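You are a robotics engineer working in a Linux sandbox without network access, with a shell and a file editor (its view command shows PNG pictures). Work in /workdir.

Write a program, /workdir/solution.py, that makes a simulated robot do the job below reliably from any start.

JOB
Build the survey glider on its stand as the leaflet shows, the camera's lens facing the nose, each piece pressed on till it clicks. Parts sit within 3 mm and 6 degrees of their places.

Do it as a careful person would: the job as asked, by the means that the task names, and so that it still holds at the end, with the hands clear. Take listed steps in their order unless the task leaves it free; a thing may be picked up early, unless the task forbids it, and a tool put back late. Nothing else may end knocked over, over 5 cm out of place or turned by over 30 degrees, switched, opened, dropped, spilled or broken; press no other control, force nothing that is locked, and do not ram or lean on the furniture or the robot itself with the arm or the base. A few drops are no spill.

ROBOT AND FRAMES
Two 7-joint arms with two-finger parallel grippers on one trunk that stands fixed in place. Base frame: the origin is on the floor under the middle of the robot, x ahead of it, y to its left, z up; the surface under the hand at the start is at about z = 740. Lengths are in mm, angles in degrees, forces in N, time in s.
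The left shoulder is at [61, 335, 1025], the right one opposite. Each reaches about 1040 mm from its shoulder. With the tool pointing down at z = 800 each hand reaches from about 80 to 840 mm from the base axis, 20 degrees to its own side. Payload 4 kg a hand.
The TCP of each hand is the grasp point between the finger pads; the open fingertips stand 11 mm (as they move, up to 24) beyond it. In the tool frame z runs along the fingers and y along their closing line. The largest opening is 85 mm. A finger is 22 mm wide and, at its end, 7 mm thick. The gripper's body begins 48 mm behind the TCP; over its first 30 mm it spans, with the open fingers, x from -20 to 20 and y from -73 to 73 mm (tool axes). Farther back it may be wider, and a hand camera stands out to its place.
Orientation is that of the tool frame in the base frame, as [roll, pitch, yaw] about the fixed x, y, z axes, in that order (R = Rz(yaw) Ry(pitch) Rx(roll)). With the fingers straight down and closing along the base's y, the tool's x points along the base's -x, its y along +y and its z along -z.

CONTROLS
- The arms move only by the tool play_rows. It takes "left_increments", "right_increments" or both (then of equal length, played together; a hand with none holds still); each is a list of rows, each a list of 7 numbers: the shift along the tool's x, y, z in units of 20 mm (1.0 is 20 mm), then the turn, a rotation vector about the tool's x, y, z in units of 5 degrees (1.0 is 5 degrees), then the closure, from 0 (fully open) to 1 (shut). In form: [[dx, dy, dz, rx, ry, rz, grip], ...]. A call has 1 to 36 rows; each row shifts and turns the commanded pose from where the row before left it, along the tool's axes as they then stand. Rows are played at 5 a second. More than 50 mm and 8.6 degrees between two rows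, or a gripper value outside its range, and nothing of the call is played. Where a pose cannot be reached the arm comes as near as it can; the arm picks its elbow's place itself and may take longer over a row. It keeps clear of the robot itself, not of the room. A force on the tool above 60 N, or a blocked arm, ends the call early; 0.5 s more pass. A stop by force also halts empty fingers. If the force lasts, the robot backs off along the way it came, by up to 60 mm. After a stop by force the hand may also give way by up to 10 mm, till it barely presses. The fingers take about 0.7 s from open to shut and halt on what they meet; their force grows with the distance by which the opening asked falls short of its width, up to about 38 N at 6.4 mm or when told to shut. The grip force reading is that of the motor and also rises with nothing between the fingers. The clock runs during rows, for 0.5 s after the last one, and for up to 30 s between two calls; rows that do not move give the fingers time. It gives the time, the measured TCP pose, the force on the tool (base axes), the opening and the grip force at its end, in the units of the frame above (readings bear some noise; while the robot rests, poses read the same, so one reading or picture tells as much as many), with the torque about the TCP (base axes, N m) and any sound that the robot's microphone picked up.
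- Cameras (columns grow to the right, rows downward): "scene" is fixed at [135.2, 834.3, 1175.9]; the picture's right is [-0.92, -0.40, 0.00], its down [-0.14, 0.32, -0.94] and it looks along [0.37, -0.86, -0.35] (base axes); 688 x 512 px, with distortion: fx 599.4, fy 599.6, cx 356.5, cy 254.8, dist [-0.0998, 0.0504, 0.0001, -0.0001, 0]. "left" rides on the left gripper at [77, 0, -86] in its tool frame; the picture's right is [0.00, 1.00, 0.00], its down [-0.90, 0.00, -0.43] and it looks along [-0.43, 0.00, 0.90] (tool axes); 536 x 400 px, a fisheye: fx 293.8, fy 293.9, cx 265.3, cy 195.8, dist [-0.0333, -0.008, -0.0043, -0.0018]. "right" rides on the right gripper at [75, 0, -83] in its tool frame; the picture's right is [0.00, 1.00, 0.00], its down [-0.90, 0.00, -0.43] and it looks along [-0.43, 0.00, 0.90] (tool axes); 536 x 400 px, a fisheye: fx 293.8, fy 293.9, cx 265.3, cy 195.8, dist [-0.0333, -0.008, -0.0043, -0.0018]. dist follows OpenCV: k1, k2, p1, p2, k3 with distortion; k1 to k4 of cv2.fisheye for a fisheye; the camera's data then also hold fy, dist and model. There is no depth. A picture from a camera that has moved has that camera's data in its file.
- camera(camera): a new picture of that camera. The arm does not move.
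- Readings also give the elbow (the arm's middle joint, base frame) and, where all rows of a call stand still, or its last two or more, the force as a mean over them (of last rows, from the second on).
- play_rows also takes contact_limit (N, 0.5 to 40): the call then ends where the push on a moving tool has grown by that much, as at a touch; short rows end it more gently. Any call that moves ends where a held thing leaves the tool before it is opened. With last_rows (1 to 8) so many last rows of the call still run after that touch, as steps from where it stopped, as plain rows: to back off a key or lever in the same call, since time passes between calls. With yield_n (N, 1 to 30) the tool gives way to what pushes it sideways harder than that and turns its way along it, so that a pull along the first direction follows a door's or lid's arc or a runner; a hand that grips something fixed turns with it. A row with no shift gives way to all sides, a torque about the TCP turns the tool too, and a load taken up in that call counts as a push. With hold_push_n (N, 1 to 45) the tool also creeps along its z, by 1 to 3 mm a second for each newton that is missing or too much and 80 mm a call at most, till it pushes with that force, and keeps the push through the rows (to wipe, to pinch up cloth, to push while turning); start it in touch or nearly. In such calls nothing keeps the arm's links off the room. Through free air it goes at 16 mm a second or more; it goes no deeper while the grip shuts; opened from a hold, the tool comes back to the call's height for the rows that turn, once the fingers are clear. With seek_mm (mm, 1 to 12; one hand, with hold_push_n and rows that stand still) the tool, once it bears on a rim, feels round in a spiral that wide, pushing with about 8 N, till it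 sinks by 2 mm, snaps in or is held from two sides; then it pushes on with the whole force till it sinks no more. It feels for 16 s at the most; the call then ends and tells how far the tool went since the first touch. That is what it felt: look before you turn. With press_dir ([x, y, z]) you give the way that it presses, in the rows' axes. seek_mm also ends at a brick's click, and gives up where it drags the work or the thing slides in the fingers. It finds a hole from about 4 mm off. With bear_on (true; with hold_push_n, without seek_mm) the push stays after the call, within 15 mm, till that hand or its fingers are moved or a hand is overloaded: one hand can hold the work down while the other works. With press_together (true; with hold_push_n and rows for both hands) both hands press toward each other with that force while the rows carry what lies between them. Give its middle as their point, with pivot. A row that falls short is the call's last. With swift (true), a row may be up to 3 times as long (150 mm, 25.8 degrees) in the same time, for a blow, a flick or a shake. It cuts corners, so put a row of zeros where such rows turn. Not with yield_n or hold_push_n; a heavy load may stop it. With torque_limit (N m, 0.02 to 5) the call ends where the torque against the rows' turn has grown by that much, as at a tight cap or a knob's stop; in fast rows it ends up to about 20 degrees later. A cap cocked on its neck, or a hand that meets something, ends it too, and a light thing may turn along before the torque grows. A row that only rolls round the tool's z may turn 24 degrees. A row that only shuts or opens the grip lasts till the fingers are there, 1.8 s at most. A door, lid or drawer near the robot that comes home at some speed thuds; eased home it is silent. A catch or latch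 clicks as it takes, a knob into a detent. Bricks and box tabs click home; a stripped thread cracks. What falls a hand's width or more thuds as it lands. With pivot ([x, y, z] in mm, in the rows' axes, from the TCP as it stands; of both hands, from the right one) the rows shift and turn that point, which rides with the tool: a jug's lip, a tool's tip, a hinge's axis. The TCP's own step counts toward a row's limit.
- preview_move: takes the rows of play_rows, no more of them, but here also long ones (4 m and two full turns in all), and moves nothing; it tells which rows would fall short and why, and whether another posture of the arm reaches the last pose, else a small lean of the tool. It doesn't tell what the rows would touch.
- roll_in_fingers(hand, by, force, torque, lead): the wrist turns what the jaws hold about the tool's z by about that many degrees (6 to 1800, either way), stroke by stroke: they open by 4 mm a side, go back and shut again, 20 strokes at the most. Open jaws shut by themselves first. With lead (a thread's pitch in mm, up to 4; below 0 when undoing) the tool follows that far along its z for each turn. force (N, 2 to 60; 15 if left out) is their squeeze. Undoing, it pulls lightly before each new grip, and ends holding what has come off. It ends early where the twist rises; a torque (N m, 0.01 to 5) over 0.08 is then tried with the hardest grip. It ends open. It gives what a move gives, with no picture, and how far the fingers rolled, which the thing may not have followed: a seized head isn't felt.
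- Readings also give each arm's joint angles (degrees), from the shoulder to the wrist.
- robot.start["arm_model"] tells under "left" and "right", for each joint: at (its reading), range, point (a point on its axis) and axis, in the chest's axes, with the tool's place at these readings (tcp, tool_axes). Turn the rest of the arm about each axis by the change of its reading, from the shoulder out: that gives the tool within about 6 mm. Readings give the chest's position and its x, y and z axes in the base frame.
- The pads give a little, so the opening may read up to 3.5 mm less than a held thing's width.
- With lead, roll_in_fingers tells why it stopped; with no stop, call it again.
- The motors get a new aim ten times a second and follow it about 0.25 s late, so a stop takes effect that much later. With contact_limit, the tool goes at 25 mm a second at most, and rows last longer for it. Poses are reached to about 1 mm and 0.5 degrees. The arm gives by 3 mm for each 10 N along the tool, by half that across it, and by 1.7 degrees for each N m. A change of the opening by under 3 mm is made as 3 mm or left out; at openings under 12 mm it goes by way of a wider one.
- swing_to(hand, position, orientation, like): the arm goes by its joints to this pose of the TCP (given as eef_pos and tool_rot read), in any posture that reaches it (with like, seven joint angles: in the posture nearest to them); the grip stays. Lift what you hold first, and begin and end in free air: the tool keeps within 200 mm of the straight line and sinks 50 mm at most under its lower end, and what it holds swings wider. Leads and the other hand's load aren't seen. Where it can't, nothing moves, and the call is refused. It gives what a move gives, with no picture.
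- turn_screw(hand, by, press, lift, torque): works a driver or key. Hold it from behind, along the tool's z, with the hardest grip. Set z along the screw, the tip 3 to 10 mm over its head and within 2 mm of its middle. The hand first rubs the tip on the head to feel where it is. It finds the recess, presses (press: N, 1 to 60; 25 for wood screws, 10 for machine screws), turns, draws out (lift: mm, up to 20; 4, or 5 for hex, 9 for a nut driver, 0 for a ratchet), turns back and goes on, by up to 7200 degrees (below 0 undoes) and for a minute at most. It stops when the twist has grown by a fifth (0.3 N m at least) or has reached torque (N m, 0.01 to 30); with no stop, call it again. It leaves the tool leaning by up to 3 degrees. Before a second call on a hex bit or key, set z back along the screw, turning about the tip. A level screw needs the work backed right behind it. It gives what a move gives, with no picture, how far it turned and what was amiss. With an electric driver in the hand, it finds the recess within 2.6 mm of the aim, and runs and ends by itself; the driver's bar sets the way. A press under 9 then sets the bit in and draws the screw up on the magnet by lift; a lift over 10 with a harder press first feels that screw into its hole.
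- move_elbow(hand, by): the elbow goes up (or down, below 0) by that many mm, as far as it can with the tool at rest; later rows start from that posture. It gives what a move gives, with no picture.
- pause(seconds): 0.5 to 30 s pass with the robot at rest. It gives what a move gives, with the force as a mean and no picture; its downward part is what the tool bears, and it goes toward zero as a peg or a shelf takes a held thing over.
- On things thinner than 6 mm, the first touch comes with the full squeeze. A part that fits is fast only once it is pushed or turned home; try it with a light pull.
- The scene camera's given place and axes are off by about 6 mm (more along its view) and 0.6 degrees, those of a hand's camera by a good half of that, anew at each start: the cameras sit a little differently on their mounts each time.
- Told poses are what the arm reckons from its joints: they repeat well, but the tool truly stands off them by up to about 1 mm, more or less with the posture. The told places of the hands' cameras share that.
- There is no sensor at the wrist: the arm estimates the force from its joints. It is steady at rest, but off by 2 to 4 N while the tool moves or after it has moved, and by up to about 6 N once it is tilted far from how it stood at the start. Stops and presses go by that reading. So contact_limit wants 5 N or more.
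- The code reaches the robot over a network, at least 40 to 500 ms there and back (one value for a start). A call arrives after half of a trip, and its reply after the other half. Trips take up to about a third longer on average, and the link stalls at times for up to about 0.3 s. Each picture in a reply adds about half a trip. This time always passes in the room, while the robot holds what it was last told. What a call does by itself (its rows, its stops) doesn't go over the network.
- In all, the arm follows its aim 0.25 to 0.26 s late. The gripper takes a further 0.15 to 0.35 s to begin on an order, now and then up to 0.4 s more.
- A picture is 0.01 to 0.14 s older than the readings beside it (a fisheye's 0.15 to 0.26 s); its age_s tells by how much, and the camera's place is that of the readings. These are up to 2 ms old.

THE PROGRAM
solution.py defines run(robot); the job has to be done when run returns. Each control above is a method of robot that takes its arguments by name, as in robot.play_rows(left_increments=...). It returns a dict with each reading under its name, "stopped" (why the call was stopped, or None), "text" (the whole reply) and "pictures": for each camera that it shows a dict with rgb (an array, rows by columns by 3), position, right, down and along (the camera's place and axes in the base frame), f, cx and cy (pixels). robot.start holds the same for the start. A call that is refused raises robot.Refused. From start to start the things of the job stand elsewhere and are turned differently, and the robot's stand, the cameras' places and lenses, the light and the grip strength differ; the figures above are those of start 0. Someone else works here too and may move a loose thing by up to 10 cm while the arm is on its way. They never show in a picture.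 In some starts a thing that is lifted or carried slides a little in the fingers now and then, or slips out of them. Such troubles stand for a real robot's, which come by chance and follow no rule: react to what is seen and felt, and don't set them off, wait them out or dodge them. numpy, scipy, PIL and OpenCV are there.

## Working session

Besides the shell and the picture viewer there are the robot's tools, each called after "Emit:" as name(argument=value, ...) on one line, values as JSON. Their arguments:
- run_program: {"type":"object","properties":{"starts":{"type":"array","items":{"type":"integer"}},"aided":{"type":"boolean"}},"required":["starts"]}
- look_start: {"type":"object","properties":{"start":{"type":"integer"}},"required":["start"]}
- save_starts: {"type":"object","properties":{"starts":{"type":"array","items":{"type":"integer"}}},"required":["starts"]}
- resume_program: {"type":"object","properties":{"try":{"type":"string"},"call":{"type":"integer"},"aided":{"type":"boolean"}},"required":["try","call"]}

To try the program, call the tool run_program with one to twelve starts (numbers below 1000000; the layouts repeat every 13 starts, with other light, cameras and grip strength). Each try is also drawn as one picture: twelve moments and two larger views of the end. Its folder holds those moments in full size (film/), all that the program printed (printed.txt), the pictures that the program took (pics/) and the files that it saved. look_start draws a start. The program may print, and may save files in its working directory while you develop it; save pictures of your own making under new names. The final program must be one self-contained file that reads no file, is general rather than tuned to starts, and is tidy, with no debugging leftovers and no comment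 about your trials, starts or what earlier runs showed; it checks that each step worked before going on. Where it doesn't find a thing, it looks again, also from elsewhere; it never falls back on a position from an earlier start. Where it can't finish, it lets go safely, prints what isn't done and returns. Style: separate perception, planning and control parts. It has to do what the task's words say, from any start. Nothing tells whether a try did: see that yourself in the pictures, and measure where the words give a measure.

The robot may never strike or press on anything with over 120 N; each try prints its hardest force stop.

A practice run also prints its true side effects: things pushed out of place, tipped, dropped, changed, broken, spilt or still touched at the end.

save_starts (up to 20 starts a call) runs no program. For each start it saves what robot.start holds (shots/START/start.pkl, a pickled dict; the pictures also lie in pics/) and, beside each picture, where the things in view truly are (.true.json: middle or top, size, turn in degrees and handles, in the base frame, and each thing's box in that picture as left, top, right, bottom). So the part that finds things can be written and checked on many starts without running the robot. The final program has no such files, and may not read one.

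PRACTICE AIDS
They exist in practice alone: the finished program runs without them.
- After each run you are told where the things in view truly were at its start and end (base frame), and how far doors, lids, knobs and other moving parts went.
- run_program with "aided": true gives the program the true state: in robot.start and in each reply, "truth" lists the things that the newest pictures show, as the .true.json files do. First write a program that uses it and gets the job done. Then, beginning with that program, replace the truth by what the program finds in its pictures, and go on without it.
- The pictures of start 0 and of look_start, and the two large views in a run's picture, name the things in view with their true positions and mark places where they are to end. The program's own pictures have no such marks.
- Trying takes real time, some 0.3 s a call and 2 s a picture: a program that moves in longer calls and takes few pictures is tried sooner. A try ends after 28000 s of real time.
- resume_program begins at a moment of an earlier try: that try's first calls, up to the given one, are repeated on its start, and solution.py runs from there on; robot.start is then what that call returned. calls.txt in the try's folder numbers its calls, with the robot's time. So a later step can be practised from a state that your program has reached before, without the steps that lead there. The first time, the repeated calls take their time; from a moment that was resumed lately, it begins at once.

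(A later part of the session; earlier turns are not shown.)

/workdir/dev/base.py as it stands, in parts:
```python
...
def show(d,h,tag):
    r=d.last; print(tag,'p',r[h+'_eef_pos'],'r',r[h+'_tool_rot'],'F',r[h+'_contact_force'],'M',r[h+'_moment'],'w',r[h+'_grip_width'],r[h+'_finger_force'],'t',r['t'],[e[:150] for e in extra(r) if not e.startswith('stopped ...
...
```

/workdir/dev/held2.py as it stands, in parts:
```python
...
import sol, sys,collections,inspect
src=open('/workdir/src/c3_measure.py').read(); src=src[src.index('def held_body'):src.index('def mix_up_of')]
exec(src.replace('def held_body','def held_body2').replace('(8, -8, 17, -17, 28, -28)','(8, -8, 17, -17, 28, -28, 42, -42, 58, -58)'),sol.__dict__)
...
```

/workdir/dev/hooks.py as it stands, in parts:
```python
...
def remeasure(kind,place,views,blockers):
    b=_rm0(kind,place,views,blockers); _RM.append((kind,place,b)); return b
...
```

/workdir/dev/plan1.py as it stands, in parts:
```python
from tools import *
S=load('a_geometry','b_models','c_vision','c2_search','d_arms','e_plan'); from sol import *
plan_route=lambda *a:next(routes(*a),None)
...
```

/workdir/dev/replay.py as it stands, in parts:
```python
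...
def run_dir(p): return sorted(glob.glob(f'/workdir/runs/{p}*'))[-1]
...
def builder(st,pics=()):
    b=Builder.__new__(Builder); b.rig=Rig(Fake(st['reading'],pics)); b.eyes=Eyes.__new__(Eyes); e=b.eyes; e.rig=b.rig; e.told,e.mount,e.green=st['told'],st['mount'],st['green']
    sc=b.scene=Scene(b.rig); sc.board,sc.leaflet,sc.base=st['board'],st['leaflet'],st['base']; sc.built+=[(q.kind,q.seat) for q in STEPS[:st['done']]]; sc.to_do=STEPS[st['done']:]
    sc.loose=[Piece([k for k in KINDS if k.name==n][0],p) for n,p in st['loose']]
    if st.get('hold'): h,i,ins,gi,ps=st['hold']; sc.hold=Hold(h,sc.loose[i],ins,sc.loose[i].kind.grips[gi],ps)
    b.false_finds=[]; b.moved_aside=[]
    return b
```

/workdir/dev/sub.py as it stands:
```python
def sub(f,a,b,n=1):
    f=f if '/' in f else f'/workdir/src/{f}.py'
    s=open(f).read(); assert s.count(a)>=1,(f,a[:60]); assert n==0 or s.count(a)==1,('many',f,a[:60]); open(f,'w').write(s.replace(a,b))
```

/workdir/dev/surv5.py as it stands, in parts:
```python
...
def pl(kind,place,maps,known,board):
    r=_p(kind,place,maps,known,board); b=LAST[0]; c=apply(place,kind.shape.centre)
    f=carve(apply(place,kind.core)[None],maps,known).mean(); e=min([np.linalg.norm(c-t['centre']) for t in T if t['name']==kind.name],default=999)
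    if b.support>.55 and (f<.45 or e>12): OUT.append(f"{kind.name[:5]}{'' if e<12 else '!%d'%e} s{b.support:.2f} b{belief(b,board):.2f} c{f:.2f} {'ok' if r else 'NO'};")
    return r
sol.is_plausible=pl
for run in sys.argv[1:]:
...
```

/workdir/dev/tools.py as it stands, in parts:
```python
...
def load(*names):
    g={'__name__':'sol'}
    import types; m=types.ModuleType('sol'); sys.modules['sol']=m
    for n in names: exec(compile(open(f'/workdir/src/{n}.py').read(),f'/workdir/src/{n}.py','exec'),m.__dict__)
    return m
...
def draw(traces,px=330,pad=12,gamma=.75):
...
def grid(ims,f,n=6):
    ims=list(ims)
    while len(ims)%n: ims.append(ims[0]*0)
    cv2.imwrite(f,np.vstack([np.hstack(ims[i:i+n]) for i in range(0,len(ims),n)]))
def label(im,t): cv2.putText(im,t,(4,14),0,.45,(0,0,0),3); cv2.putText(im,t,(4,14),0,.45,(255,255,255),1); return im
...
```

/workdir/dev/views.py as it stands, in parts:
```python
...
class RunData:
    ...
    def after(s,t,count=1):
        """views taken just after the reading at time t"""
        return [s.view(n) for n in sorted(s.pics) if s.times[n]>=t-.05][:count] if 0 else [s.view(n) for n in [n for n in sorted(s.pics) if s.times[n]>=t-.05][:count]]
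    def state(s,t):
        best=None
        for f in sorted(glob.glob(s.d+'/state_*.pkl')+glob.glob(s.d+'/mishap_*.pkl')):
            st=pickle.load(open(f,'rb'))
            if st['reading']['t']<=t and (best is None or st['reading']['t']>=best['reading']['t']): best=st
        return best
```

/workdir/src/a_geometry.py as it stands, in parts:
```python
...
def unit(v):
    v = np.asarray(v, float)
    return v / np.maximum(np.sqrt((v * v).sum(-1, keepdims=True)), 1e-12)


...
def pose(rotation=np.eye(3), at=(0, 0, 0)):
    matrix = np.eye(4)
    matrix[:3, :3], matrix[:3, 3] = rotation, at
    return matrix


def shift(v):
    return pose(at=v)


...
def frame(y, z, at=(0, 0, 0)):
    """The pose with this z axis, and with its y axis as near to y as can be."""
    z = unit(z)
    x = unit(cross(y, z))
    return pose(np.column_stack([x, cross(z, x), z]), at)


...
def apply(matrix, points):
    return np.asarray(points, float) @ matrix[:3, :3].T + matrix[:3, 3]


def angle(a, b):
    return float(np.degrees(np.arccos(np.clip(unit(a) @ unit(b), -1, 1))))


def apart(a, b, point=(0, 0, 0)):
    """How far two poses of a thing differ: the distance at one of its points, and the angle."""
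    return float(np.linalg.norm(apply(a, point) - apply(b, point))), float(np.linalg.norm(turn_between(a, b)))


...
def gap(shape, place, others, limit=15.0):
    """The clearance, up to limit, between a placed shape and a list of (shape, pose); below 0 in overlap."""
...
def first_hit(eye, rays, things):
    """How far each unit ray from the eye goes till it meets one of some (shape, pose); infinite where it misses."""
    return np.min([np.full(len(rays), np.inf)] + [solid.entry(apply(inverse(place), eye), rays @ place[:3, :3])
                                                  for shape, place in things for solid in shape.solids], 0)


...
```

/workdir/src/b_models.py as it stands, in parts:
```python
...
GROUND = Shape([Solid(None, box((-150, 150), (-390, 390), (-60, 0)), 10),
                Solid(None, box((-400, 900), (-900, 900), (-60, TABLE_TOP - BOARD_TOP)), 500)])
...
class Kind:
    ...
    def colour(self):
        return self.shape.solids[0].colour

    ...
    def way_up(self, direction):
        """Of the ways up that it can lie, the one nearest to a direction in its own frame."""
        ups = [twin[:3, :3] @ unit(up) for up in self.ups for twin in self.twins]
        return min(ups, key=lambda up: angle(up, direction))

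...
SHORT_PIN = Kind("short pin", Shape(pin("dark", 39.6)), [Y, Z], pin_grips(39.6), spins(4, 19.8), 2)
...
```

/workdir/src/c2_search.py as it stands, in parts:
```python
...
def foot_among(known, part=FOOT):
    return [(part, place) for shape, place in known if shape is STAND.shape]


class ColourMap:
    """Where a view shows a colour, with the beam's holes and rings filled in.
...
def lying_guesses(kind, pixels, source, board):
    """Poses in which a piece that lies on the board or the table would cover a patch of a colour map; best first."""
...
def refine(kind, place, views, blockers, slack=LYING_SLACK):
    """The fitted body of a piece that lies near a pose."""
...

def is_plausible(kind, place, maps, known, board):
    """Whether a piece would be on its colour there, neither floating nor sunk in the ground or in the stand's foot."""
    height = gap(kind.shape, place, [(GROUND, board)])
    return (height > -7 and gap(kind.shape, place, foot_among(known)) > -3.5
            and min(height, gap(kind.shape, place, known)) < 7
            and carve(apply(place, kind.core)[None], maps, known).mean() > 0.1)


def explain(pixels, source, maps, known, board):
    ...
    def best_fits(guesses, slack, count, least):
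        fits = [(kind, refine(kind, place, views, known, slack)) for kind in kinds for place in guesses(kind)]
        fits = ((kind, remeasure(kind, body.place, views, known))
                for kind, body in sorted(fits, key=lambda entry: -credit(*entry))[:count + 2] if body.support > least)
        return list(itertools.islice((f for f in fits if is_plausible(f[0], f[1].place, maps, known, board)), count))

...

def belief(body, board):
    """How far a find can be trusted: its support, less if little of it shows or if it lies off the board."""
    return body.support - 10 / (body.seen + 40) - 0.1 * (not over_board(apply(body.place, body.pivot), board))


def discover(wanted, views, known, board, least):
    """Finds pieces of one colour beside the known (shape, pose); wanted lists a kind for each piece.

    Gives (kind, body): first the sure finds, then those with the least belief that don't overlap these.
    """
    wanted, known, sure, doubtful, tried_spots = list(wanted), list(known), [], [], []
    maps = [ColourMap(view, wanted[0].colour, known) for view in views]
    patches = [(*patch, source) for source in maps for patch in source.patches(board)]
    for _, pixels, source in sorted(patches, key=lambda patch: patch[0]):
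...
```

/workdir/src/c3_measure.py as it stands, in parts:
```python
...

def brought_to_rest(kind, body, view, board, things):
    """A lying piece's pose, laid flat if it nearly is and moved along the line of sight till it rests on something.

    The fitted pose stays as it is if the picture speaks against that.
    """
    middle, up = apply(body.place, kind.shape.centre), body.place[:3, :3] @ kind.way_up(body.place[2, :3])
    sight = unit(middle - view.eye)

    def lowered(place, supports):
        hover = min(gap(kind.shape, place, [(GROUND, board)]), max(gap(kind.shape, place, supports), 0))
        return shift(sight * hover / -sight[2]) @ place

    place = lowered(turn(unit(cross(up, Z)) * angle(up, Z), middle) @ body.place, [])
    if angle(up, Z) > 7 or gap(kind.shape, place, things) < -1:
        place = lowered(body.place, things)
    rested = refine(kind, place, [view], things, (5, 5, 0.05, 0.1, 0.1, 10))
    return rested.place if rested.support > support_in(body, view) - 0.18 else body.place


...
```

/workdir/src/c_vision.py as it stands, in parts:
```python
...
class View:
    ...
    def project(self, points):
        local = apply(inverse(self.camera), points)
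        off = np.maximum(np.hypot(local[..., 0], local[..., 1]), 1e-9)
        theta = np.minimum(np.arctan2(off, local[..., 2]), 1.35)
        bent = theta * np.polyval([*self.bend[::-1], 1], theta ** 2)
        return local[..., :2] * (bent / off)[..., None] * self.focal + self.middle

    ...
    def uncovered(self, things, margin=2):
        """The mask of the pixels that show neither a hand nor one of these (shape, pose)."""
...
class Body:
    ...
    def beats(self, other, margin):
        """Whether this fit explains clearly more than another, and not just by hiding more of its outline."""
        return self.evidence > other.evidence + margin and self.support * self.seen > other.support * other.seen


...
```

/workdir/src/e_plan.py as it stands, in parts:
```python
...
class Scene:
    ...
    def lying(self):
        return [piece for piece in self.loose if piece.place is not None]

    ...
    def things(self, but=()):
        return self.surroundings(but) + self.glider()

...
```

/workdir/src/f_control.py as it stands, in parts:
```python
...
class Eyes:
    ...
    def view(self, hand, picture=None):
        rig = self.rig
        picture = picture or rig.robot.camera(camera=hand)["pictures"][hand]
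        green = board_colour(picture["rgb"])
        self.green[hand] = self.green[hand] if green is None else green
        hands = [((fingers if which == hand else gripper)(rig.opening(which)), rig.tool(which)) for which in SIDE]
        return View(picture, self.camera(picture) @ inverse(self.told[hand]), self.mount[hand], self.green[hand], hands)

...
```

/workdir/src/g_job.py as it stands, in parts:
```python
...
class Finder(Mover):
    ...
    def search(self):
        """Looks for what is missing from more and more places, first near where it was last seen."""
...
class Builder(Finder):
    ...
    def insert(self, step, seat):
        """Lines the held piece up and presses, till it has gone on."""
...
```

```bash
cd /workdir; A=$(cd runs; ls -d 020_* 021_* | tr '\n' ' '); B=$(cd runs; ls -d 019_* 024_* 029_* | tr '\n' ' '); (timeout 560 python3 dev/surv5.py $A > /tmp/a.txt 2>&1 &) ; timeout 560 python3 dev/surv5.py $B > /tmp/b.txt 2>&1; sleep 5; cat /tmp/a.txt /tmp/b.txt
```

```text
020_start14 30s [] 
020_start26 40s [] 
020_start28 19s [] 
020_start29 27s [] wing  s0.77 b0.73 c0.31 ok;
020_start30 25s [] camer s0.81 b0.79 c0.32 ok;
020_start31 223s [] long  s0.76 b0.70 c0.44 ok; long  s0.92 b0.79 c0.32 ok; short!81 s0.61 b0.57 c-0.07 NO; short!73 s0.61 b0.57 c-0.07 NO; short!71 s0.60 b0.56 c-0.07 NO; short!71 s0.61 b0.57 c-0.07 NO; short!71 s0.61 b0.56 c-0.09 NO; short!71 s0.59 b0.55 c-0.08 NO; short!98 s0.61 b0.56 c-0.08 NO; short!89 s0.60 b0.55 c-0.10 NO; short!83 s0.60 b0.56 c0.09 NO; short!99 s0.62 b0.58 c-0.02 NO; short!56 s0.59 b0.54 c-0.09 NO; short s0.64 b0.56 c0.24 NO; short s0.60 b0.53 c-0.07 NO; short s0.59 b0.52 c0.08 NO; short!71 s0.60 b0.56 c-0.14 NO; short!73 s0.60 b0.56 c-0.10 NO; short!74 s0.60 b0.56 c-0.06 NO; short!56 s0.62 b0.57 c-0.08 NO;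 short!71 s0.60 b0.56 c-0.20 NO;
Traceback (most recent call last):
  File "/workdir/dev/surv5.py", line 14, in <module>
    R=RunData(run); st=int(R.d.split('start')[-1]); T=truth(st%13); t0=time.time(); OUT.clear()
  File "/workdir/dev/views.py", line 6, in __init__
    s.reads=[r for n,k,r in records(s.d+'/calls.pkl')]; s.times={int(l.split()[0]):float(l.split()[1]) for l in open(s.d+'/calls.txt') if l.split()[0].isdigit()}
                                                                                                                ~~~~^^^^^^^^^^^^^^^^^^
FileNotFoundError: [Errno 2] No such file or directory: '/workdir/runs/020_start32/calls.txt'
019_start10 40s [] camer s0.82 b0.80 c0.41 ok; short!338 s0.59 b0.55 c0.41 ok; short!290 s0.58 b0.55 c0.30 ok; short!295 s0.58 b0.55 c0.27 ok; short!290 s0.59 b0.55 c0.29 ok; short!283 s0.56 b0.52 c0.29 ok; short!283 s0.57 b0.54 c0.27 ok; short!504 s0.56 b0.52 c-0.50 NO; short!504 s0.56 b0.51 c-0.33 NO;
019_start11 23s [] short!216 s0.76 b0.70 c-0.05 NO; short!215 s0.69 b0.62 c-0.14 NO;
019_start12 23s [] long  s0.72 b0.68 c0.28 ok; short s0.73 b0.69 c0.00 NO; short!17 s0.63 b0.53 c-0.16 NO;
019_start5 133s [] tailp s0.80 b0.79 c0.45 ok; long  s0.79 b0.73 c0.36 ok; long  s0.89 b0.76 c0.14 ok; short!260 s0.78 b0.72 c-0.11 NO; short!260 s0.75 b0.69 c-0.03 NO; short!260 s0.83 b0.77 c-0.03 NO; short s0.67 b0.60 c0.36 ok; short s0.59 b0.52 c0.19 NO; short s0.62 b0.53 c0.35 NO; short s0.65 b0.58 c0.40 NO; short!12 s0.63 b0.56 c0.37 ok; short!14 s0.62 b0.55 c0.23 NO; short s0.63 b0.55 c0.36 NO; short!59 s0.70 b0.59 c0.00 NO; short!75 s0.61 b0.50 c0.03 NO; short!74 s0.65 b0.55 c0.03 NO; short!78 s0.58 b0.47 c0.05 NO; short!27 s0.55 b0.49 c0.04 NO; short s0.62 b0.56 c0.29 NO; short!12 s0.63 b0.56 c0.31 ok; short s0.62 b0.55 c0.40 NO;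 short!15 s0.63 b0.56 c0.42 NO; short!13 s0.56 b0.49 c0.26 NO; short!317 s0.55 b0.40 c-0.07 NO;
019_start6 29s [] long  s0.82 b0.69 c0.30 ok;
019_start7 142s ['wing clamp', 'camera pod'] tailp!155 s0.59 b0.58 c0.24 NO; tailp!143 s0.61 b0.59 c0.32 ok; tailp!158 s0.69 b0.67 c0.25 NO; tailp!159 s0.60 b0.58 c0.33 ok; tailp!158 s0.69 b0.67 c0.26 NO; tailp!184 s0.60 b0.58 c0.26 ok; tailp s0.71 b0.69 c0.38 ok; wing  s0.55 b0.52 c-0.10 NO; camer s0.70 b0.68 c0.08 NO; camer s0.64 b0.61 c0.02 NO; camer s0.68 b0.65 c0.08 NO; camer s0.65 b0.62 c-0.05 NO; camer s0.58 b0.55 c-0.04 NO; camer s0.58 b0.55 c-0.07 NO; long  s0.70 b0.68 c0.34 ok; short!157 s0.73 b0.66 c-0.24 NO; short!156 s0.71 b0.64 c-0.32 NO; short!156 s0.71 b0.64 c-0.18 NO; short!157 s0.73 b0.66 c-0.38 NO; short!156 s0.67 b0.59 c-0.51 NO;
019_start8 36s [] camer s0.83 b0.81 c0.41 ok; short s0.89 b0.85 c0.23 ok;
019_start9 38s [] short!156 s0.73 b0.58 c0.00 NO; short!130 s0.84 b0.67 c-0.02 NO;
024_start42 20s [] wing  s0.70 b0.66 c0.22 ok;
024_start43 17s [] short s0.86 b0.84 c0.38 ok;
```

```bash
cd /workdir; python3 - <<'E'
s=open('dev/surv5.py').read()
a=s.index("    if b.support>.55 and"); z=s.index("    return r\nsol.is_pl")
s=s[:a]+'''    if b.support>.45:
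        pts=apply(place,kind.core); per=[]
        for m in sorted(maps,key=lambda m:np.linalg.norm(m.view.eye-c)):
            px,sight=m.view.project(pts[None]).astype(np.float32),pts-m.view.eye
            free,alike=(cv2.remap(q.astype(np.float32),px,None,cv2.INTER_LINEAR).ravel() for q in (m.free,m.alike))
            free*=first_hit(m.view.eye,unit(sight),known)>np.linalg.norm(sight,axis=1); per.append((np.linalg.norm(m.view.eye-c),free,alike))
        h=gap(kind.shape,place,[(GROUND,board)]); geo=h>-7 and gap(kind.shape,place,foot_among(known))>-3.5 and min(h,gap(kind.shape,place,known))<7
        pickle.dump(dict(run=run,kind=kind.name,e=e,s=b.support,b=belief(b,board),seen=b.seen,f=f,geo=geo,per=per,c=c,up=place[2,:3]),open(f'/tmp/cand_{run}.pkl','ab'))
'''+s[z:]
s=s.replace("    R=RunData(run);","    if not os.path.exists(run_dir(run)+'/calls.txt'): continue\n    R=RunData(run);")
open('dev/surv5.py','w').write(s)
E
rm -f /tmp/cand_*; A=$(cd runs; ls -d 029_* 020_* | tr '\n' ' '); B=$(cd runs; ls -d 019_* 024_* 021_* | tr '\n' ' '); nohup python3 dev/surv5.py $A > /tmp/a.txt 2>&1 &
cd /workdir; B=$(cd runs; ls -d 019_* 024_* 021_* | tr '\n' ' '); nohup python3 dev/surv5.py $B > /tmp/b.txt 2>&1 &
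sleep 570; cat /tmp/a.txt /tmp/b.txt
```

```text
020_start14 27s [] 
020_start26 39s [] 
020_start28 18s [] 
020_start29 26s [] 
020_start30 22s [] 
020_start31 214s [] 
020_start33 31s [] 
020_start34 22s [] 
020_start35 44s [] 
020_start36 45s [] 
020_start37 22s [] 
019_start10 55s [] 
019_start11 21s [] 
019_start12 20s [] 
019_start5 133s [] 
019_start6 23s [] 
019_start7 148s ['wing clamp', 'camera pod'] 
019_start8 39s [] 
019_start9 49s [] 
021_start19 19s [] 
021_start23 36s [] 
```

```bash
sleep 330; cat /tmp/a.txt /tmp/b.txt; pgrep -f surv5
```

```text
020_start14 27s [] 
020_start26 39s [] 
020_start28 18s [] 
020_start29 26s [] 
020_start30 22s [] 
020_start31 214s [] 
020_start33 31s [] 
020_start34 22s [] 
020_start35 44s [] 
020_start36 45s [] 
020_start37 22s [] 
029_start48 140s [] 
029_start49 32s [] 
029_start50 34s [] 
029_start51 21s [] 
029_start52 18s [] 
029_start53 35s [] 
019_start10 55s [] 
019_start11 21s [] 
019_start12 20s [] 
019_start5 133s [] 
019_start6 23s [] 
019_start7 148s ['wing clamp', 'camera pod'] 
019_start8 39s [] 
019_start9 49s [] 
021_start19 19s [] 
021_start23 36s [] 
021_start27 27s [] 
021_start38 24s [] 
021_start39 37s [] 
021_start41 40s [] 
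024_start42 21s [] 
024_start43 22s [] 
024_start44 114s [] 
024_start45 35s ['wing clamp'] 
23128
```

```bash
cd /workdir; cat > dev/cand1.py <<'E'
import pickle,glob,numpy as np
def records(f):
    f=open(f,'rb')
    while True:
        try: yield pickle.load(f)
        except EOFError: return
ramp=lambda x,a,b:np.clip((x-a)/(b-a),0,1)
C=[c for f in sorted(glob.glob('/tmp/cand_*')) for c in records(f) if c['geo']]
def carve(c,n=99,lo=.15,hi=.6):
    tot,w=0,1
    for d,free,alike in [p for p in c['per'] if p[1].mean()>.1][:n]: tot=tot+free*(3*ramp(alike,lo,hi)-2); w=w+free
    return float(np.mean(tot/w))
def share(c,n=99):
    P=[p for p in c['per'] if p[1].mean()>.1][:n]
    return sum((f*ramp(a,.15,.6)).sum() for _,f,a in P)/max(1,sum(f.sum() for _,f,a in P)), sum(f.mean() for _,f,a in P)
print(len(C)); seen=set()
for c in sorted(C,key=lambda c:(c['e']>12,c['f'])):
    key=(c['run'],c['kind'],*(c['c']/12).round())
    if key in seen: continue
    if c['e']<12 and c['f']<.3 and c['s']>.6 or c['e']>12 and c['s']>.62:
        seen.add(key); print(c['run'],c['kind'],'T' if c['e']<12 else f"F{c['e']:.0f}",f"s{c['s']:.2f} b{c['b']:.2f} seen{c['seen']:.0f} f{c['f']:.2f} n3 {carve(c,3):.2f} share {share(c)[0]:.2f} {share(c,3)[0]:.2f} vis{share(c)[1]:.1f}",c['c'].round(),c['up'].round(2))
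E
python3 dev/cand1.py
```

```text
767
024_start44 long pin T s0.89 b0.76 seen268 f-0.43 n3 0.47 share 0.87 0.87 vis3.0 [ 263. -236.  744.] [ 0.27 -0.96  0.03]
024_start45 wing clamp T s0.70 b0.65 seen199 f-0.19 n3 -0.03 share 0.60 0.66 vis3.7 [282. 387. 761.] [0.02 0.05 1.  ]
029_start48 short pin T s0.81 b0.76 seen160 f-0.11 n3 -0.11 share 0.65 0.65 vis2.7 [ 307. -384.  753.] [0.   1.   0.05]
019_start7 camera pod T s0.65 b0.62 seen357 f-0.05 n3 0.09 share 0.66 0.71 vis4.6 [371. 166. 764.] [-0.13 -0.18  0.98]
019_start12 short pin T s0.73 b0.69 seen239 f0.00 n3 0.00 share 0.00 0.00 vis0.0 [ 374. -205.  757.] [ 0.77  0.64 -0.02]
019_start5 long pin T s0.89 b0.76 seen272 f0.14 n3 0.60 share 0.94 0.96 vis3.3 [ 264. -235.  743.] [-0.    1.   -0.03]
021_start39 wing clamp T s0.78 b0.75 seen315 f0.16 n3 0.45 share 0.73 0.87 vis5.0 [428. 317. 760.] [0.01 0.03 1.  ]
029_start49 camera pod T s0.81 b0.79 seen413 f0.21 n3 0.13 share 0.75 0.71 vis4.9 [391. 161. 764.] [0.   0.01 1.  ]
024_start42 wing clamp T s0.70 b0.66 seen221 f0.22 n3 0.19 share 0.76 0.75 vis4.0 [371. 347. 759.] [0.   0.02 1.  ]
029_start52 wing clamp T s0.84 b0.81 seen307 f0.23 n3 0.58 share 0.76 0.92 vis5.0 [427. 318. 760.] [ 0.04 -0.    1.  ]
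019_start8 short pin T s0.89 b0.85 seen210 f0.23 n3 0.27 share 0.76 0.81 vis4.3 [ 360. -321.  755.] [-0.    1.   -0.02]
019_start12 long pin T s0.72 b0.68 seen261 f0.28 n3 0.51 share 0.78 0.89 vis4.0 [ 363. -343.  756.] [-0.01  1.    0.07]
020_start36 long pin T s0.64 b0.49 seen167 f0.28 n3 0.44 share 0.80 0.93 vis2.8 [ 302. -457.  749.] [-0.    1.   -0.07]
021_start19 long pin T s0.85 b0.72 seen283 f0.29 n3 0.47 share 0.85 0.87 vis3.8 [ 270. -313.  745.] [-0.01  1.   -0.08]
019_start6 long pin T s0.82 b0.69 seen316 f0.30 n3 0.55 share 0.84 0.91 vis5.6 [ 271. -314.  746.] [-0.02  1.   -0.09]
024_start44 short pin F96 s0.62 b0.58 seen184 f-0.15 n3 0.02 share 0.58 0.66 vis3.6 [ 313. -302.  750.] [-0.    1.    0.02]
024_start44 short pin F89 s0.63 b0.58 seen186 f-0.13 n3 0.03 share 0.59 0.67 vis3.6 [ 312. -309.  749.] [-0.63 -0.78 -0.07]
019_start5 short pin F59 s0.70 b0.59 seen46 f0.00 n3 0.00 share 0.00 0.00 vis0.0 [ 327. -336.  750.] [-0.84  0.53  0.07]
019_start5 short pin F74 s0.65 b0.55 seen52 f0.03 n3 0.00 share 0.00 0.00 vis0.0 [ 328. -321.  754.] [ 0.96  0.29 -0.03]
019_start5 short pin F12 s0.63 b0.56 seen103 f0.31 n3 0.32 share 0.85 0.86 vis2.2 [ 341. -386.  760.] [0.79 0.03 0.61]
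```

```bash
cd /workdir; python3 - <<'E'
import sys; sys.path.insert(0,'dev')
from sub import sub
sub('c2_search','''def is_plausible(kind, place, maps, known, board):
    """Whether a piece would be on its colour there, neither floating nor sunk in the ground or in the stand's foot."""
    height = gap(kind.shape, place, [(GROUND, board)])
    return (height > -7 and gap(kind.shape, place, foot_among(known)) > -3.5
            and min(height, gap(kind.shape, place, known)) < 7
            and carve(apply(place, kind.core)[None], maps, known).mean() > 0.1)
''','''def is_plausible(kind, body, maps, known, board):
    """Whether a fitted piece neither floats nor is sunk in the ground or in the stand's foot, and is on its colour.

    The better its outline fits, the less of its colour has to show.
    """
    height, least = gap(kind.shape, body.place, [(GROUND, board)]), 0.1 - 0.6 * ramp(belief(body, board), 0.59, 0.66)
    return (height > -7 and gap(kind.shape, body.place, foot_among(known)) > -3.5
            and min(height, gap(kind.shape, body.place, known)) < 7
            and carve(apply(body.place, kind.core)[None], maps, known).mean() > least)
''')
sub('c2_search','if is_plausible(f[0], f[1].place, maps, known, board)), count))','if is_plausible(*f, maps, known, board)), count))')
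s=open('src/c2_search.py').read()
a=s.index('def belief('); b=s.index('def discover(')
blk=s[a:b]; s=s[:a]+s[b:]; s=s.replace('def is_plausible(',blk+'def is_plausible('); open('src/c2_search.py','w').write(s)

sub('c3_measure','''def brought_to_rest(''','''def lying_body(kind, place, views, board, things):
    """The fitted body of a piece last seen at a pose. Unless it lies flat and fits well, it is also sought afresh."""
    best = remeasure(kind, place, views, things)
    if best.support < 0.8 or angle(best.place[2, :3], kind.way_up(best.place[2, :3])) > 7:
        pixels = np.argwhere(views[-1].uncovered([], 0) & ~views[-1].uncovered([(kind.shape, best.place)], 0))[:, ::-1]
        for guess in lying_guesses(kind, pixels, ColourMap(views[-1], kind.colour, things), board) * (len(pixels) > 40):
            rival = refine(kind, guess, views, things)
            best = rival if rival.beats(best, 15) and rival.support > best.support - 0.05 else best
    return best


def brought_to_rest(''')
E
grep -n "track" dev/hooks.py | head; grep -c "" runs/029_start48/calls.txt
```

```text
75:_tr0=Builder.track
76:def _track(s,target,views):
81:            k,p,b=_RM[0]; n=_shot('track',[b]); _log(f'  track#{n}',' | '.join(f"{k.name} {b.support:.2f}/{support_in(b,views[-1]):.2f} d{(apply(b.place,k.shape.centre)-apply(p,k.shape.centre)).round(1).tolist()} a{apart(p,b.place)[1]:.0f}" for k,p,b in _RM[:4]))
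82:Builder.track=_track
443
```

```bash
cd /workdir; python3 - <<'E'
s=open('src/c3_measure.py').read()
a=s.index('def lying_body('); b=s.index('def brought_to_rest(')
s=s[:a]+'''def lying_body(kind, place, views, board, things):
    """The fitted body of a piece last seen at a pose. Unless it lies flat and fits well, it is also sought afresh."""
    best, view = remeasure(kind, place, views, things), views[-1]
    pixels = np.argwhere(view.uncovered([], 0) & ~view.uncovered([(kind.shape, best.place)], 0))[:, ::-1]
    if len(pixels) < 40 or best.support > 0.8 and angle(best.place[2, :3], kind.way_up(best.place[2, :3])) < 7:
        return best
    guesses = lying_guesses(kind, pixels, ColourMap(view, kind.colour, things), board)
    rivals = [rival for guess in guesses if (rival := refine(kind, guess, views, things)).beats(best, 15)
              and rival.support > best.support - 0.05]
    return remeasure(kind, max(rivals, key=lambda rival: rival.evidence).place, views, things) if rivals else best


'''+s[b:]
open('src/c3_measure.py','w').write(s)
E
cat > dev/track1.py <<'E'
from views import *
import re
ims=[]
for run in sys.argv[1:]:
    if not os.path.exists(run_dir(run)+'/calls.txt'): continue
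    R=RunData(run); L=open(R.d+'/log.txt').read().split('\n'); N=0; cpu=0
    for i,l in enumerate(L):
        m=re.search(r'([\d.]+)  take (left|right) (.*?) (\[.*?\])',l)
        if not m: continue
        t=float(m.group(1)); st=R.state(t+.05); b=builder(st); sc=b.scene; sc.hold=None
        ps=[p for p in sc.lying() if p.kind.name==m.group(3) and np.linalg.norm(p.place[:3,3]-eval(m.group(4)))<6]
        if not ps: continue
        p=ps[0]; place=p.place; V=[]
        for l2 in L[i+1:]:
            if ' take ' in l2 or 'closed' in l2 or 'EXC' in l2: break
            m2=re.search(r'([\d.]+)   track#(\d+)',l2)
            if not m2: continue
            V=V[-1:]+R.after(float(m2.group(1))); th=sc.things(but=[p]); N+=1
            a=remeasure(p.kind,place,V,th); t0=time.process_time(); c=lying_body(p.kind,place,V,sc.board,th); cpu+=time.process_time()-t0
            d=min(apart(a.place@tw,c.place,p.kind.shape.centre) for tw in p.kind.twins)
            if d[0]>.5:
                print(run,m2.group(2),p.kind.name,f'{a.support:.2f}/{a.evidence:.0f} -> {c.support:.2f}/{c.evidence:.0f}',np.round(d),apply(c.place,p.kind.shape.centre).round(),flush=True)
                ims+=[label(draw([q.traces[0]],240,30),f'{run} {m2.group(2)}') for q in (a,c)]
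            place=brought_to_rest(p.kind,c,V[-1],sc.board,th)
    print(run,N,f'{cpu:.0f}s',flush=True)
if ims: grid(ims[:36],os.environ.get('O','/workdir/v/a.png'),6)
E
(O=/workdir/v/b.png timeout 570 python3 dev/track1.py $(cd runs; ls -d 021_* 024_* ) > /tmp/b.txt 2>&1 &); timeout 570 python3 dev/track1.py 028_start0 $(cd runs; ls -d 029_* 023_*); sleep 20; cat /tmp/b.txt
```

```text
021_start19 33 4s
021_start23 123 red-tipped wing 0.02/-415 -> 0.78/208 [122. 177.] [ 600. -220.  757.]
021_start23 32 6sTraceback (most recent call last):
  File "/workdir/dev/track1.py", line 19, in <module>
    a=remeasure(p.kind,place,V,th); t0=time.process_time(); c=lying_body(p.kind,place,V,sc.board,th); cpu+=time.process_time()-t0
                                                              ~~~~~~~~~~^^^^^^^^^^^^^^^^^^^^^^^^^^^^
  File "/workdir/src/c3_measure.py", line 27, in lying_body
    best, view = remeasure(kind, place, views, things), views[-1]
                                                        ~~~~~^^^^
IndexError: list index out of range
```

```bash
cd /workdir; timeout 570 python3 dev/track1.py $(cd runs; ls -d 029_* 023_*); cat /tmp/b.txt; ls runs/028_start0/pics | head -5; head -3 runs/028_start0/calls.txt; grep -c camera runs/028_start0/calls.txt; ls runs/028_start0/pics | wc -l
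```

```text
023_start0 16 2s
023_start3 35 long pin 0.35/-0 -> 0.56/102 [30. 99.] [ 396. -348.  756.]
023_start3 113 short pin 0.16/-30 -> 0.37/3 [28. 49.] [ 706. -505.  747.]
023_start3 30 5s
023_start4 2 1s
023_start7 2 1s
029_start48 106 short pin 0.13/-20 -> 0.47/13 [ 57. 121.] [ 264. -401.  747.]
029_start48 20 4s
029_start49 34 5s
029_start50 30 4s
029_start51 33 4s
029_start52 32 5s
029_start53 35 4s
021_start19 33 4s
021_start23 123 red-tipped wing 0.02/-415 -> 0.78/208 [122. 177.] [ 600. -220.  757.]
021_start23 32 6s
021_start27 12 2s
021_start38 57 short pin 0.66/40 -> 0.68/51 [8. 2.] [ 375. -210.  758.]
021_start38 59 short pin 0.57/77 -> 0.72/131 [  1. 175.] [ 374. -210.  756.]
021_start38 33 6s
021_start39 31 5s
021_start41 2 1s
024_start42 56 long pin 0.41/26 -> 0.47/48 [74. 73.] [ 382. -125.  752.]
024_start42 33 5s
024_start43 32 5s
024_start44 39 6s
024_start45 34 4s
024_start46 87 short pin 0.81/133 -> 0.86/154 [ 2. 10.] [ 327. -333.  755.]
024_start46 33 5s
373_left.json
373_left.png
374_right.json
374_right.png
381_right.json
1 4.0 s swing_to
2 8.1 s swing_to
3 9.8 s play_rows
160
130
```

```bash
cd /workdir; cat > dev/track2.py <<'E'
from views import *
R=RunData('029_start48'); ims=[]
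for ts in ([638.5],[638.5,642.3],[737.1],[737.1,740.8]):
    st=R.state(ts[0]); b=builder(st); sc=b.scene; sc.hold=None
    p=min((p for p in sc.lying() if p.kind is SHORT_PIN),key=lambda p:np.linalg.norm(p.place[:2,3]-(320,-370))); V=[R.after(t)[0] for t in ts]; th=sc.things(but=[p]); kind=p.kind
    best=remeasure(kind,p.place,V,th); view=V[-1]; print(ts,round(best.support,2),round(best.evidence),round(best.seen))
    pixels = np.argwhere(view.uncovered([], 0) & ~view.uncovered([(kind.shape, best.place)], 0))[:, ::-1]; M=ColourMap(view, kind.colour, th)
    G=lying_guesses(kind,pixels,M,sc.board); c=pixels.mean(0)
    ims.append(cv2.resize(cv2.getRectSubPix(np.dstack([(255*M.alike*M.free).astype(np.uint8)]*3),(120,120),tuple(map(float,c))),(240,240)))
    for g in G:
        r=refine(kind,g,V,th); print('  ',apply(g,kind.shape.centre).round(),g[:3,2].round(2),round(r.support,2),round(r.evidence),round(r.seen)); ims.append(draw([r.traces[0]],240,30))
    g=frame(Z,np.array([.86,.5,0]),(0,0,0)); g=shift(np.array([308,-382,756])-apply(g,kind.shape.centre))@g; r=refine(kind,g,V,th); print('  true',round(r.support,2),round(r.evidence),round(r.seen)); ims.append(label(draw([r.traces[0]],240,30),'true'))
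grid(ims,'v/a.png',6)
E
python3 dev/track2.py
```

```text
[638.5] 0.59 20 81
   [ 272. -370.  756.] [ 0. -1.  0.] 0.38 3 117
   [ 256. -449.  756.] [ 0.71 -0.71  0.  ] 0.05 -33 109
   [ 255. -365.  756.] [0.71 0.71 0.  ] 0.15 -21 105
   [ 270. -384.  756.] [ 0.5  -0.87  0.  ] 0.19 -20 123
   [ 267. -357.  768.] [0. 0. 1.] 0.09 -30 116
   [ 267. -357.  768.] [0. 0. 1.] 0.09 -30 116
  true 0.9 58 104
[638.5, 642.3] 0.61 48 183
   [ 267. -400.  768.] [0. 0. 1.] 0.17 -45 249
   [ 267. -400.  768.] [0. 0. 1.] 0.17 -45 249
   [ 253. -360.  756.] [0.87 0.5  0.  ] 0.05 -56 187
   [ 275. -409.  756.] [ 0. -1.  0.] 0.23 -28 243
   [ 251. -444.  756.] [0.71 0.71 0.  ] 0.11 -35 144
   [ 245. -432.  756.] [ 1. -0.  0.] 0.01 -64 191
  true 0.88 123 230
[737.1] 0.75 32 80
   [ 274. -454.  756.] [ 0. -1.  0.] 0.27 -8 102
   [ 273. -365.  756.] [ 0.26 -0.97  0.  ] 0.36 1 124
   [ 272. -383.  756.] [ 0.5  -0.87  0.  ] 0.38 4 122
   [ 254. -375.  756.] [0.87 0.5  0.  ] 0.09 -23 88
   [ 268. -370.  768.] [0. 0. 1.] 0.09 -30 117
   [ 268. -370.  768.] [0. 0. 1.] 0.09 -30 117
  true 0.81 46 101
[737.1, 740.8] 0.73 65 170
   [ 247. -398.  756.] [0.87 0.5  0.  ] 0.13 -38 177
   [ 262. -390.  768.] [0. 0. 1.] 0.14 -51 248
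   [ 262. -390.  768.] [0. 0. 1.] 0.14 -51 248
   [ 247. -423.  756.] [0.97 0.26 0.  ] 0.13 -40 184
   [ 251. -409.  756.] [ 0.97 -0.26  0.  ] 0.11 -53 215
   [ 267. -403.  756.] [0.26 0.97 0.  ] 0.12 -56 239
  true 0.81 106 230
```

View /workdir/v/a.png

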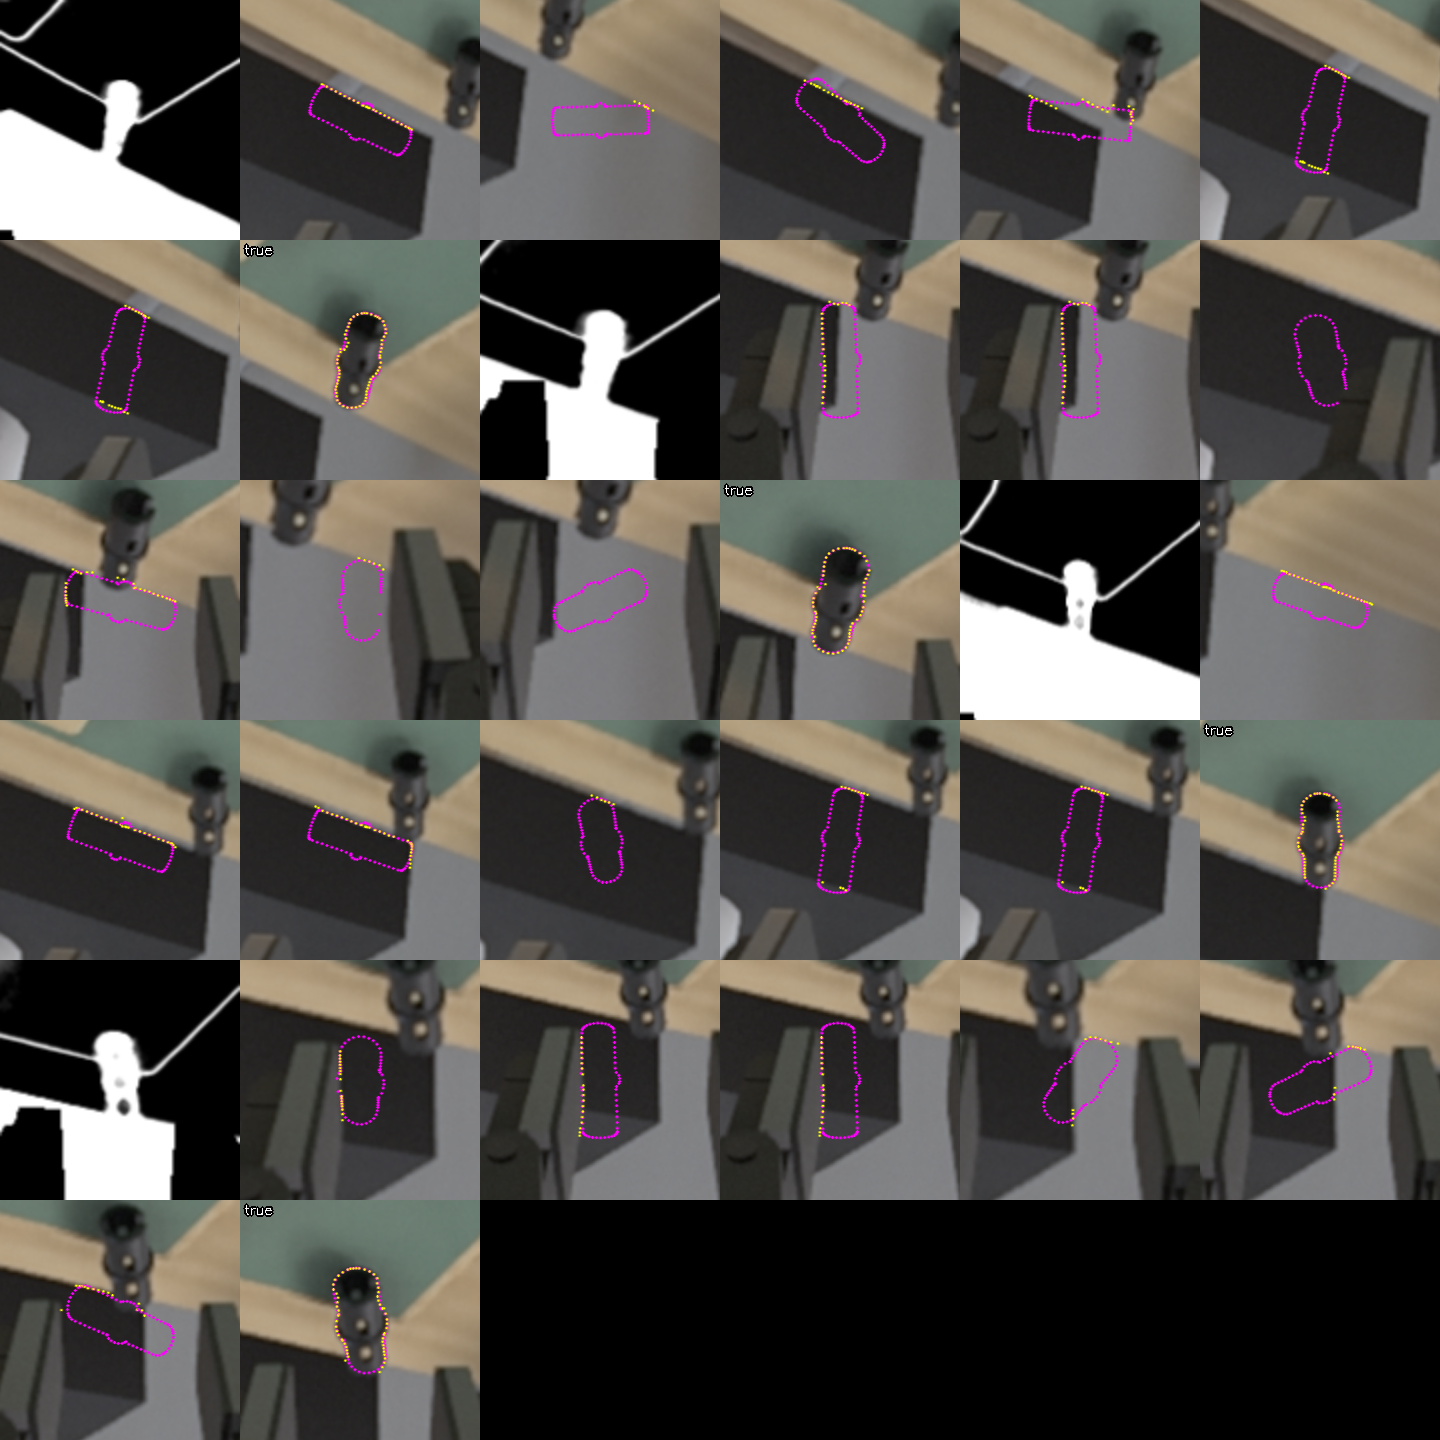

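```bash
cd /workdir; ls; wc -l src/*; cat src/c3_measure.py
```

```text
dev
pics
runs
shots
solution.py
src
start0
v
   201 src/a_geometry.py
   298 src/b_models.py
   326 src/c2_search.py
   112 src/c3_measure.py
   297 src/c_vision.py
   116 src/d_arms.py
   503 src/e_plan.py
   164 src/f_control.py
   514 src/g_job.py
  2531 total


# ======================================================================================================
# Perception: measuring a lying, held or seated piece
# ======================================================================================================

OTHER_ARM_SLACK = (2, 2, 2, 0.25, 0.25, 0.25)


def support_in(body, view):
    """The share of a fitted body's outline that lies on edges in one of its views; 1 if that shows too little."""
    part, traces = copy.copy(body), [trace for trace in body.traces or () if trace.view is view]
    if traces:
        rate(part, traces)
    return part.support if traces and part.seen > 60 else 1.0


def fair_support(kind, place, things):
    """The share of a piece's outline that a close view shows at least. Black shows least, above all on the foot."""
    if kind.colour != "dark":
        return 0.52
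    return 0.28 if gap(kind.shape, place, foot_among(things)) < 10 else 0.42


def lying_body(kind, place, views, board, things):
    """The fitted body of a piece last seen at a pose. Unless it lies flat and fits well, it is also sought afresh."""
    best, view = remeasure(kind, place, views, things), views[-1]
    pixels = np.argwhere(view.uncovered([], 0) & ~view.uncovered([(kind.shape, best.place)], 0))[:, ::-1]
    if len(pixels) < 40 or best.support > 0.8 and angle(best.place[2, :3], kind.way_up(best.place[2, :3])) < 7:
        return best
    guesses = lying_guesses(kind, pixels, ColourMap(view, kind.colour, things), board)
    rivals = [rival for guess in guesses if (rival := refine(kind, guess, views, things)).beats(best, 15)
              and rival.support > best.support - 0.05]
    return remeasure(kind, max(rivals, key=lambda rival: rival.evidence).place, views, things) if rivals else best


def brought_to_rest(kind, body, view, board, things):
    """A lying piece's pose, laid flat if it nearly is and moved along the line of sight till it rests on something.

    The fitted pose stays as it is if the picture speaks against that.
    """
    middle, up = apply(body.place, kind.shape.centre), body.place[:3, :3] @ kind.way_up(body.place[2, :3])
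    sight = unit(middle - view.eye)

    def lowered(place, supports):
        hover = min(gap(kind.shape, place, [(GROUND, board)]), max(gap(kind.shape, place, supports), 0))
        return shift(sight * hover / -sight[2]) @ place

    place = lowered(turn(unit(cross(up, Z)) * angle(up, Z), middle) @ body.place, [])
    if angle(up, Z) > 7 or gap(kind.shape, place, things) < -1:
        place = lowered(body.place, things)
    rested = refine(kind, place, [view], things, (5, 5, 0.05, 0.1, 0.1, 10))
    return rested.place if rested.support > support_in(body, view) - 0.18 else body.place


def held_body(kind, inside, own, views, blockers, loose):
    """The fitted body of a piece in the fingers of the hand that took the view own, and its pose in that hand.

    It can slide and tip only along the pads, and the farther it seems to have done so, the clearer that has to be.
    The mounts of the loose views are taken to be a little off.
    """
    def fitted(start):
        copies = {view: copy.copy(view) for view in views}
        slack = (2.5, 2 if own in loose else 0.8, 2.5, 2, 3, 4)
        body = Body(kind.shape, own.tool @ start, slack, own.tool[:3, :3], apply(inverse(start), 15 * Z))
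        fit([body], list(copies.values()), blockers, loose=[([copies[view]], OTHER_ARM_SLACK) for view in loose])
        body.evidence -= np.dot(apart(body.place, own.tool @ inside, body.pivot), (1.5, 0.8))
        worst = min(support_in(body, view) for view in copies.values())
        return body, own.mount @ inverse(copies[own].camera) @ body.place, worst

    best = fitted(inside)
    tips = [turn(tip * Y, 15 * Z) for tip in (8, -8, 17, -17, 28, -28)]
    for change in [shift(6 * way) for way in (Z, -Z, X, -X)] + tips:
        if best[2] < (0.75 if len(views) > 1 else 0.6):
            rival = fitted(change @ inside)
            best = rival if rival[2] > 0.45 and rival[0].beats(best[0], 5) else best
    return best[:2]


def mix_up_of(kind, body, blockers):
    """The turn after which a fitted piece fits clearly better, or None."""
    best, least = None, body.evidence + 25
    for mix_up in kind.mix_ups:
        rival = Body(body.shape, body.place @ mix_up, (1, 1, 1, 1, 1, 1))
        fit([rival], [trace.view for trace in body.traces], blockers, reaches=(3, 2))
        if rival.evidence > least:
            best, least = mix_up, rival.evidence
    return best


@functools.lru_cache(None)
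def assembly(parts):
    """One shape for some (kind, seat), in the beam's frame."""
    return Shape([Solid(solid.colour, solid.corners + seat, 3 if solid.radius > 60 else 2)
                  for kind, seat in parts for solid in kind.shape.solids if solid.colour != "hole"])


def glider_body(built, base):
    """The stand with all that is built on it, to be fitted. It stands level on the board."""
    level = frame(base[:3, 1], Z, (*base[:2, 3], BOARD_TOP + POST_HEIGHT))
    return Body(assembly(tuple(built)), level, (8, 8, 1.5, 0.4, 0.4, 3), pivot=(0, 0, 0))


def seated_body(step, place, views, blockers):
    """The fitted body of a piece that should sit at a pose, but may stand anywhere up its stroke."""
    best = None
    for height in np.arange(0, step.stroke + 5, 7):
        if best is None or best.support < 0.6:
            body = Body(step.kind.shape, shift(height * Z) @ place, (2, 2, 5, 2, 2, 4), pivot=(0, 0, 0))
            fit([body], views, blockers, reaches=(8, 4, 3, 2))
            best = body if best is None or body.evidence > best.evidence + 8 else best
    return best
```

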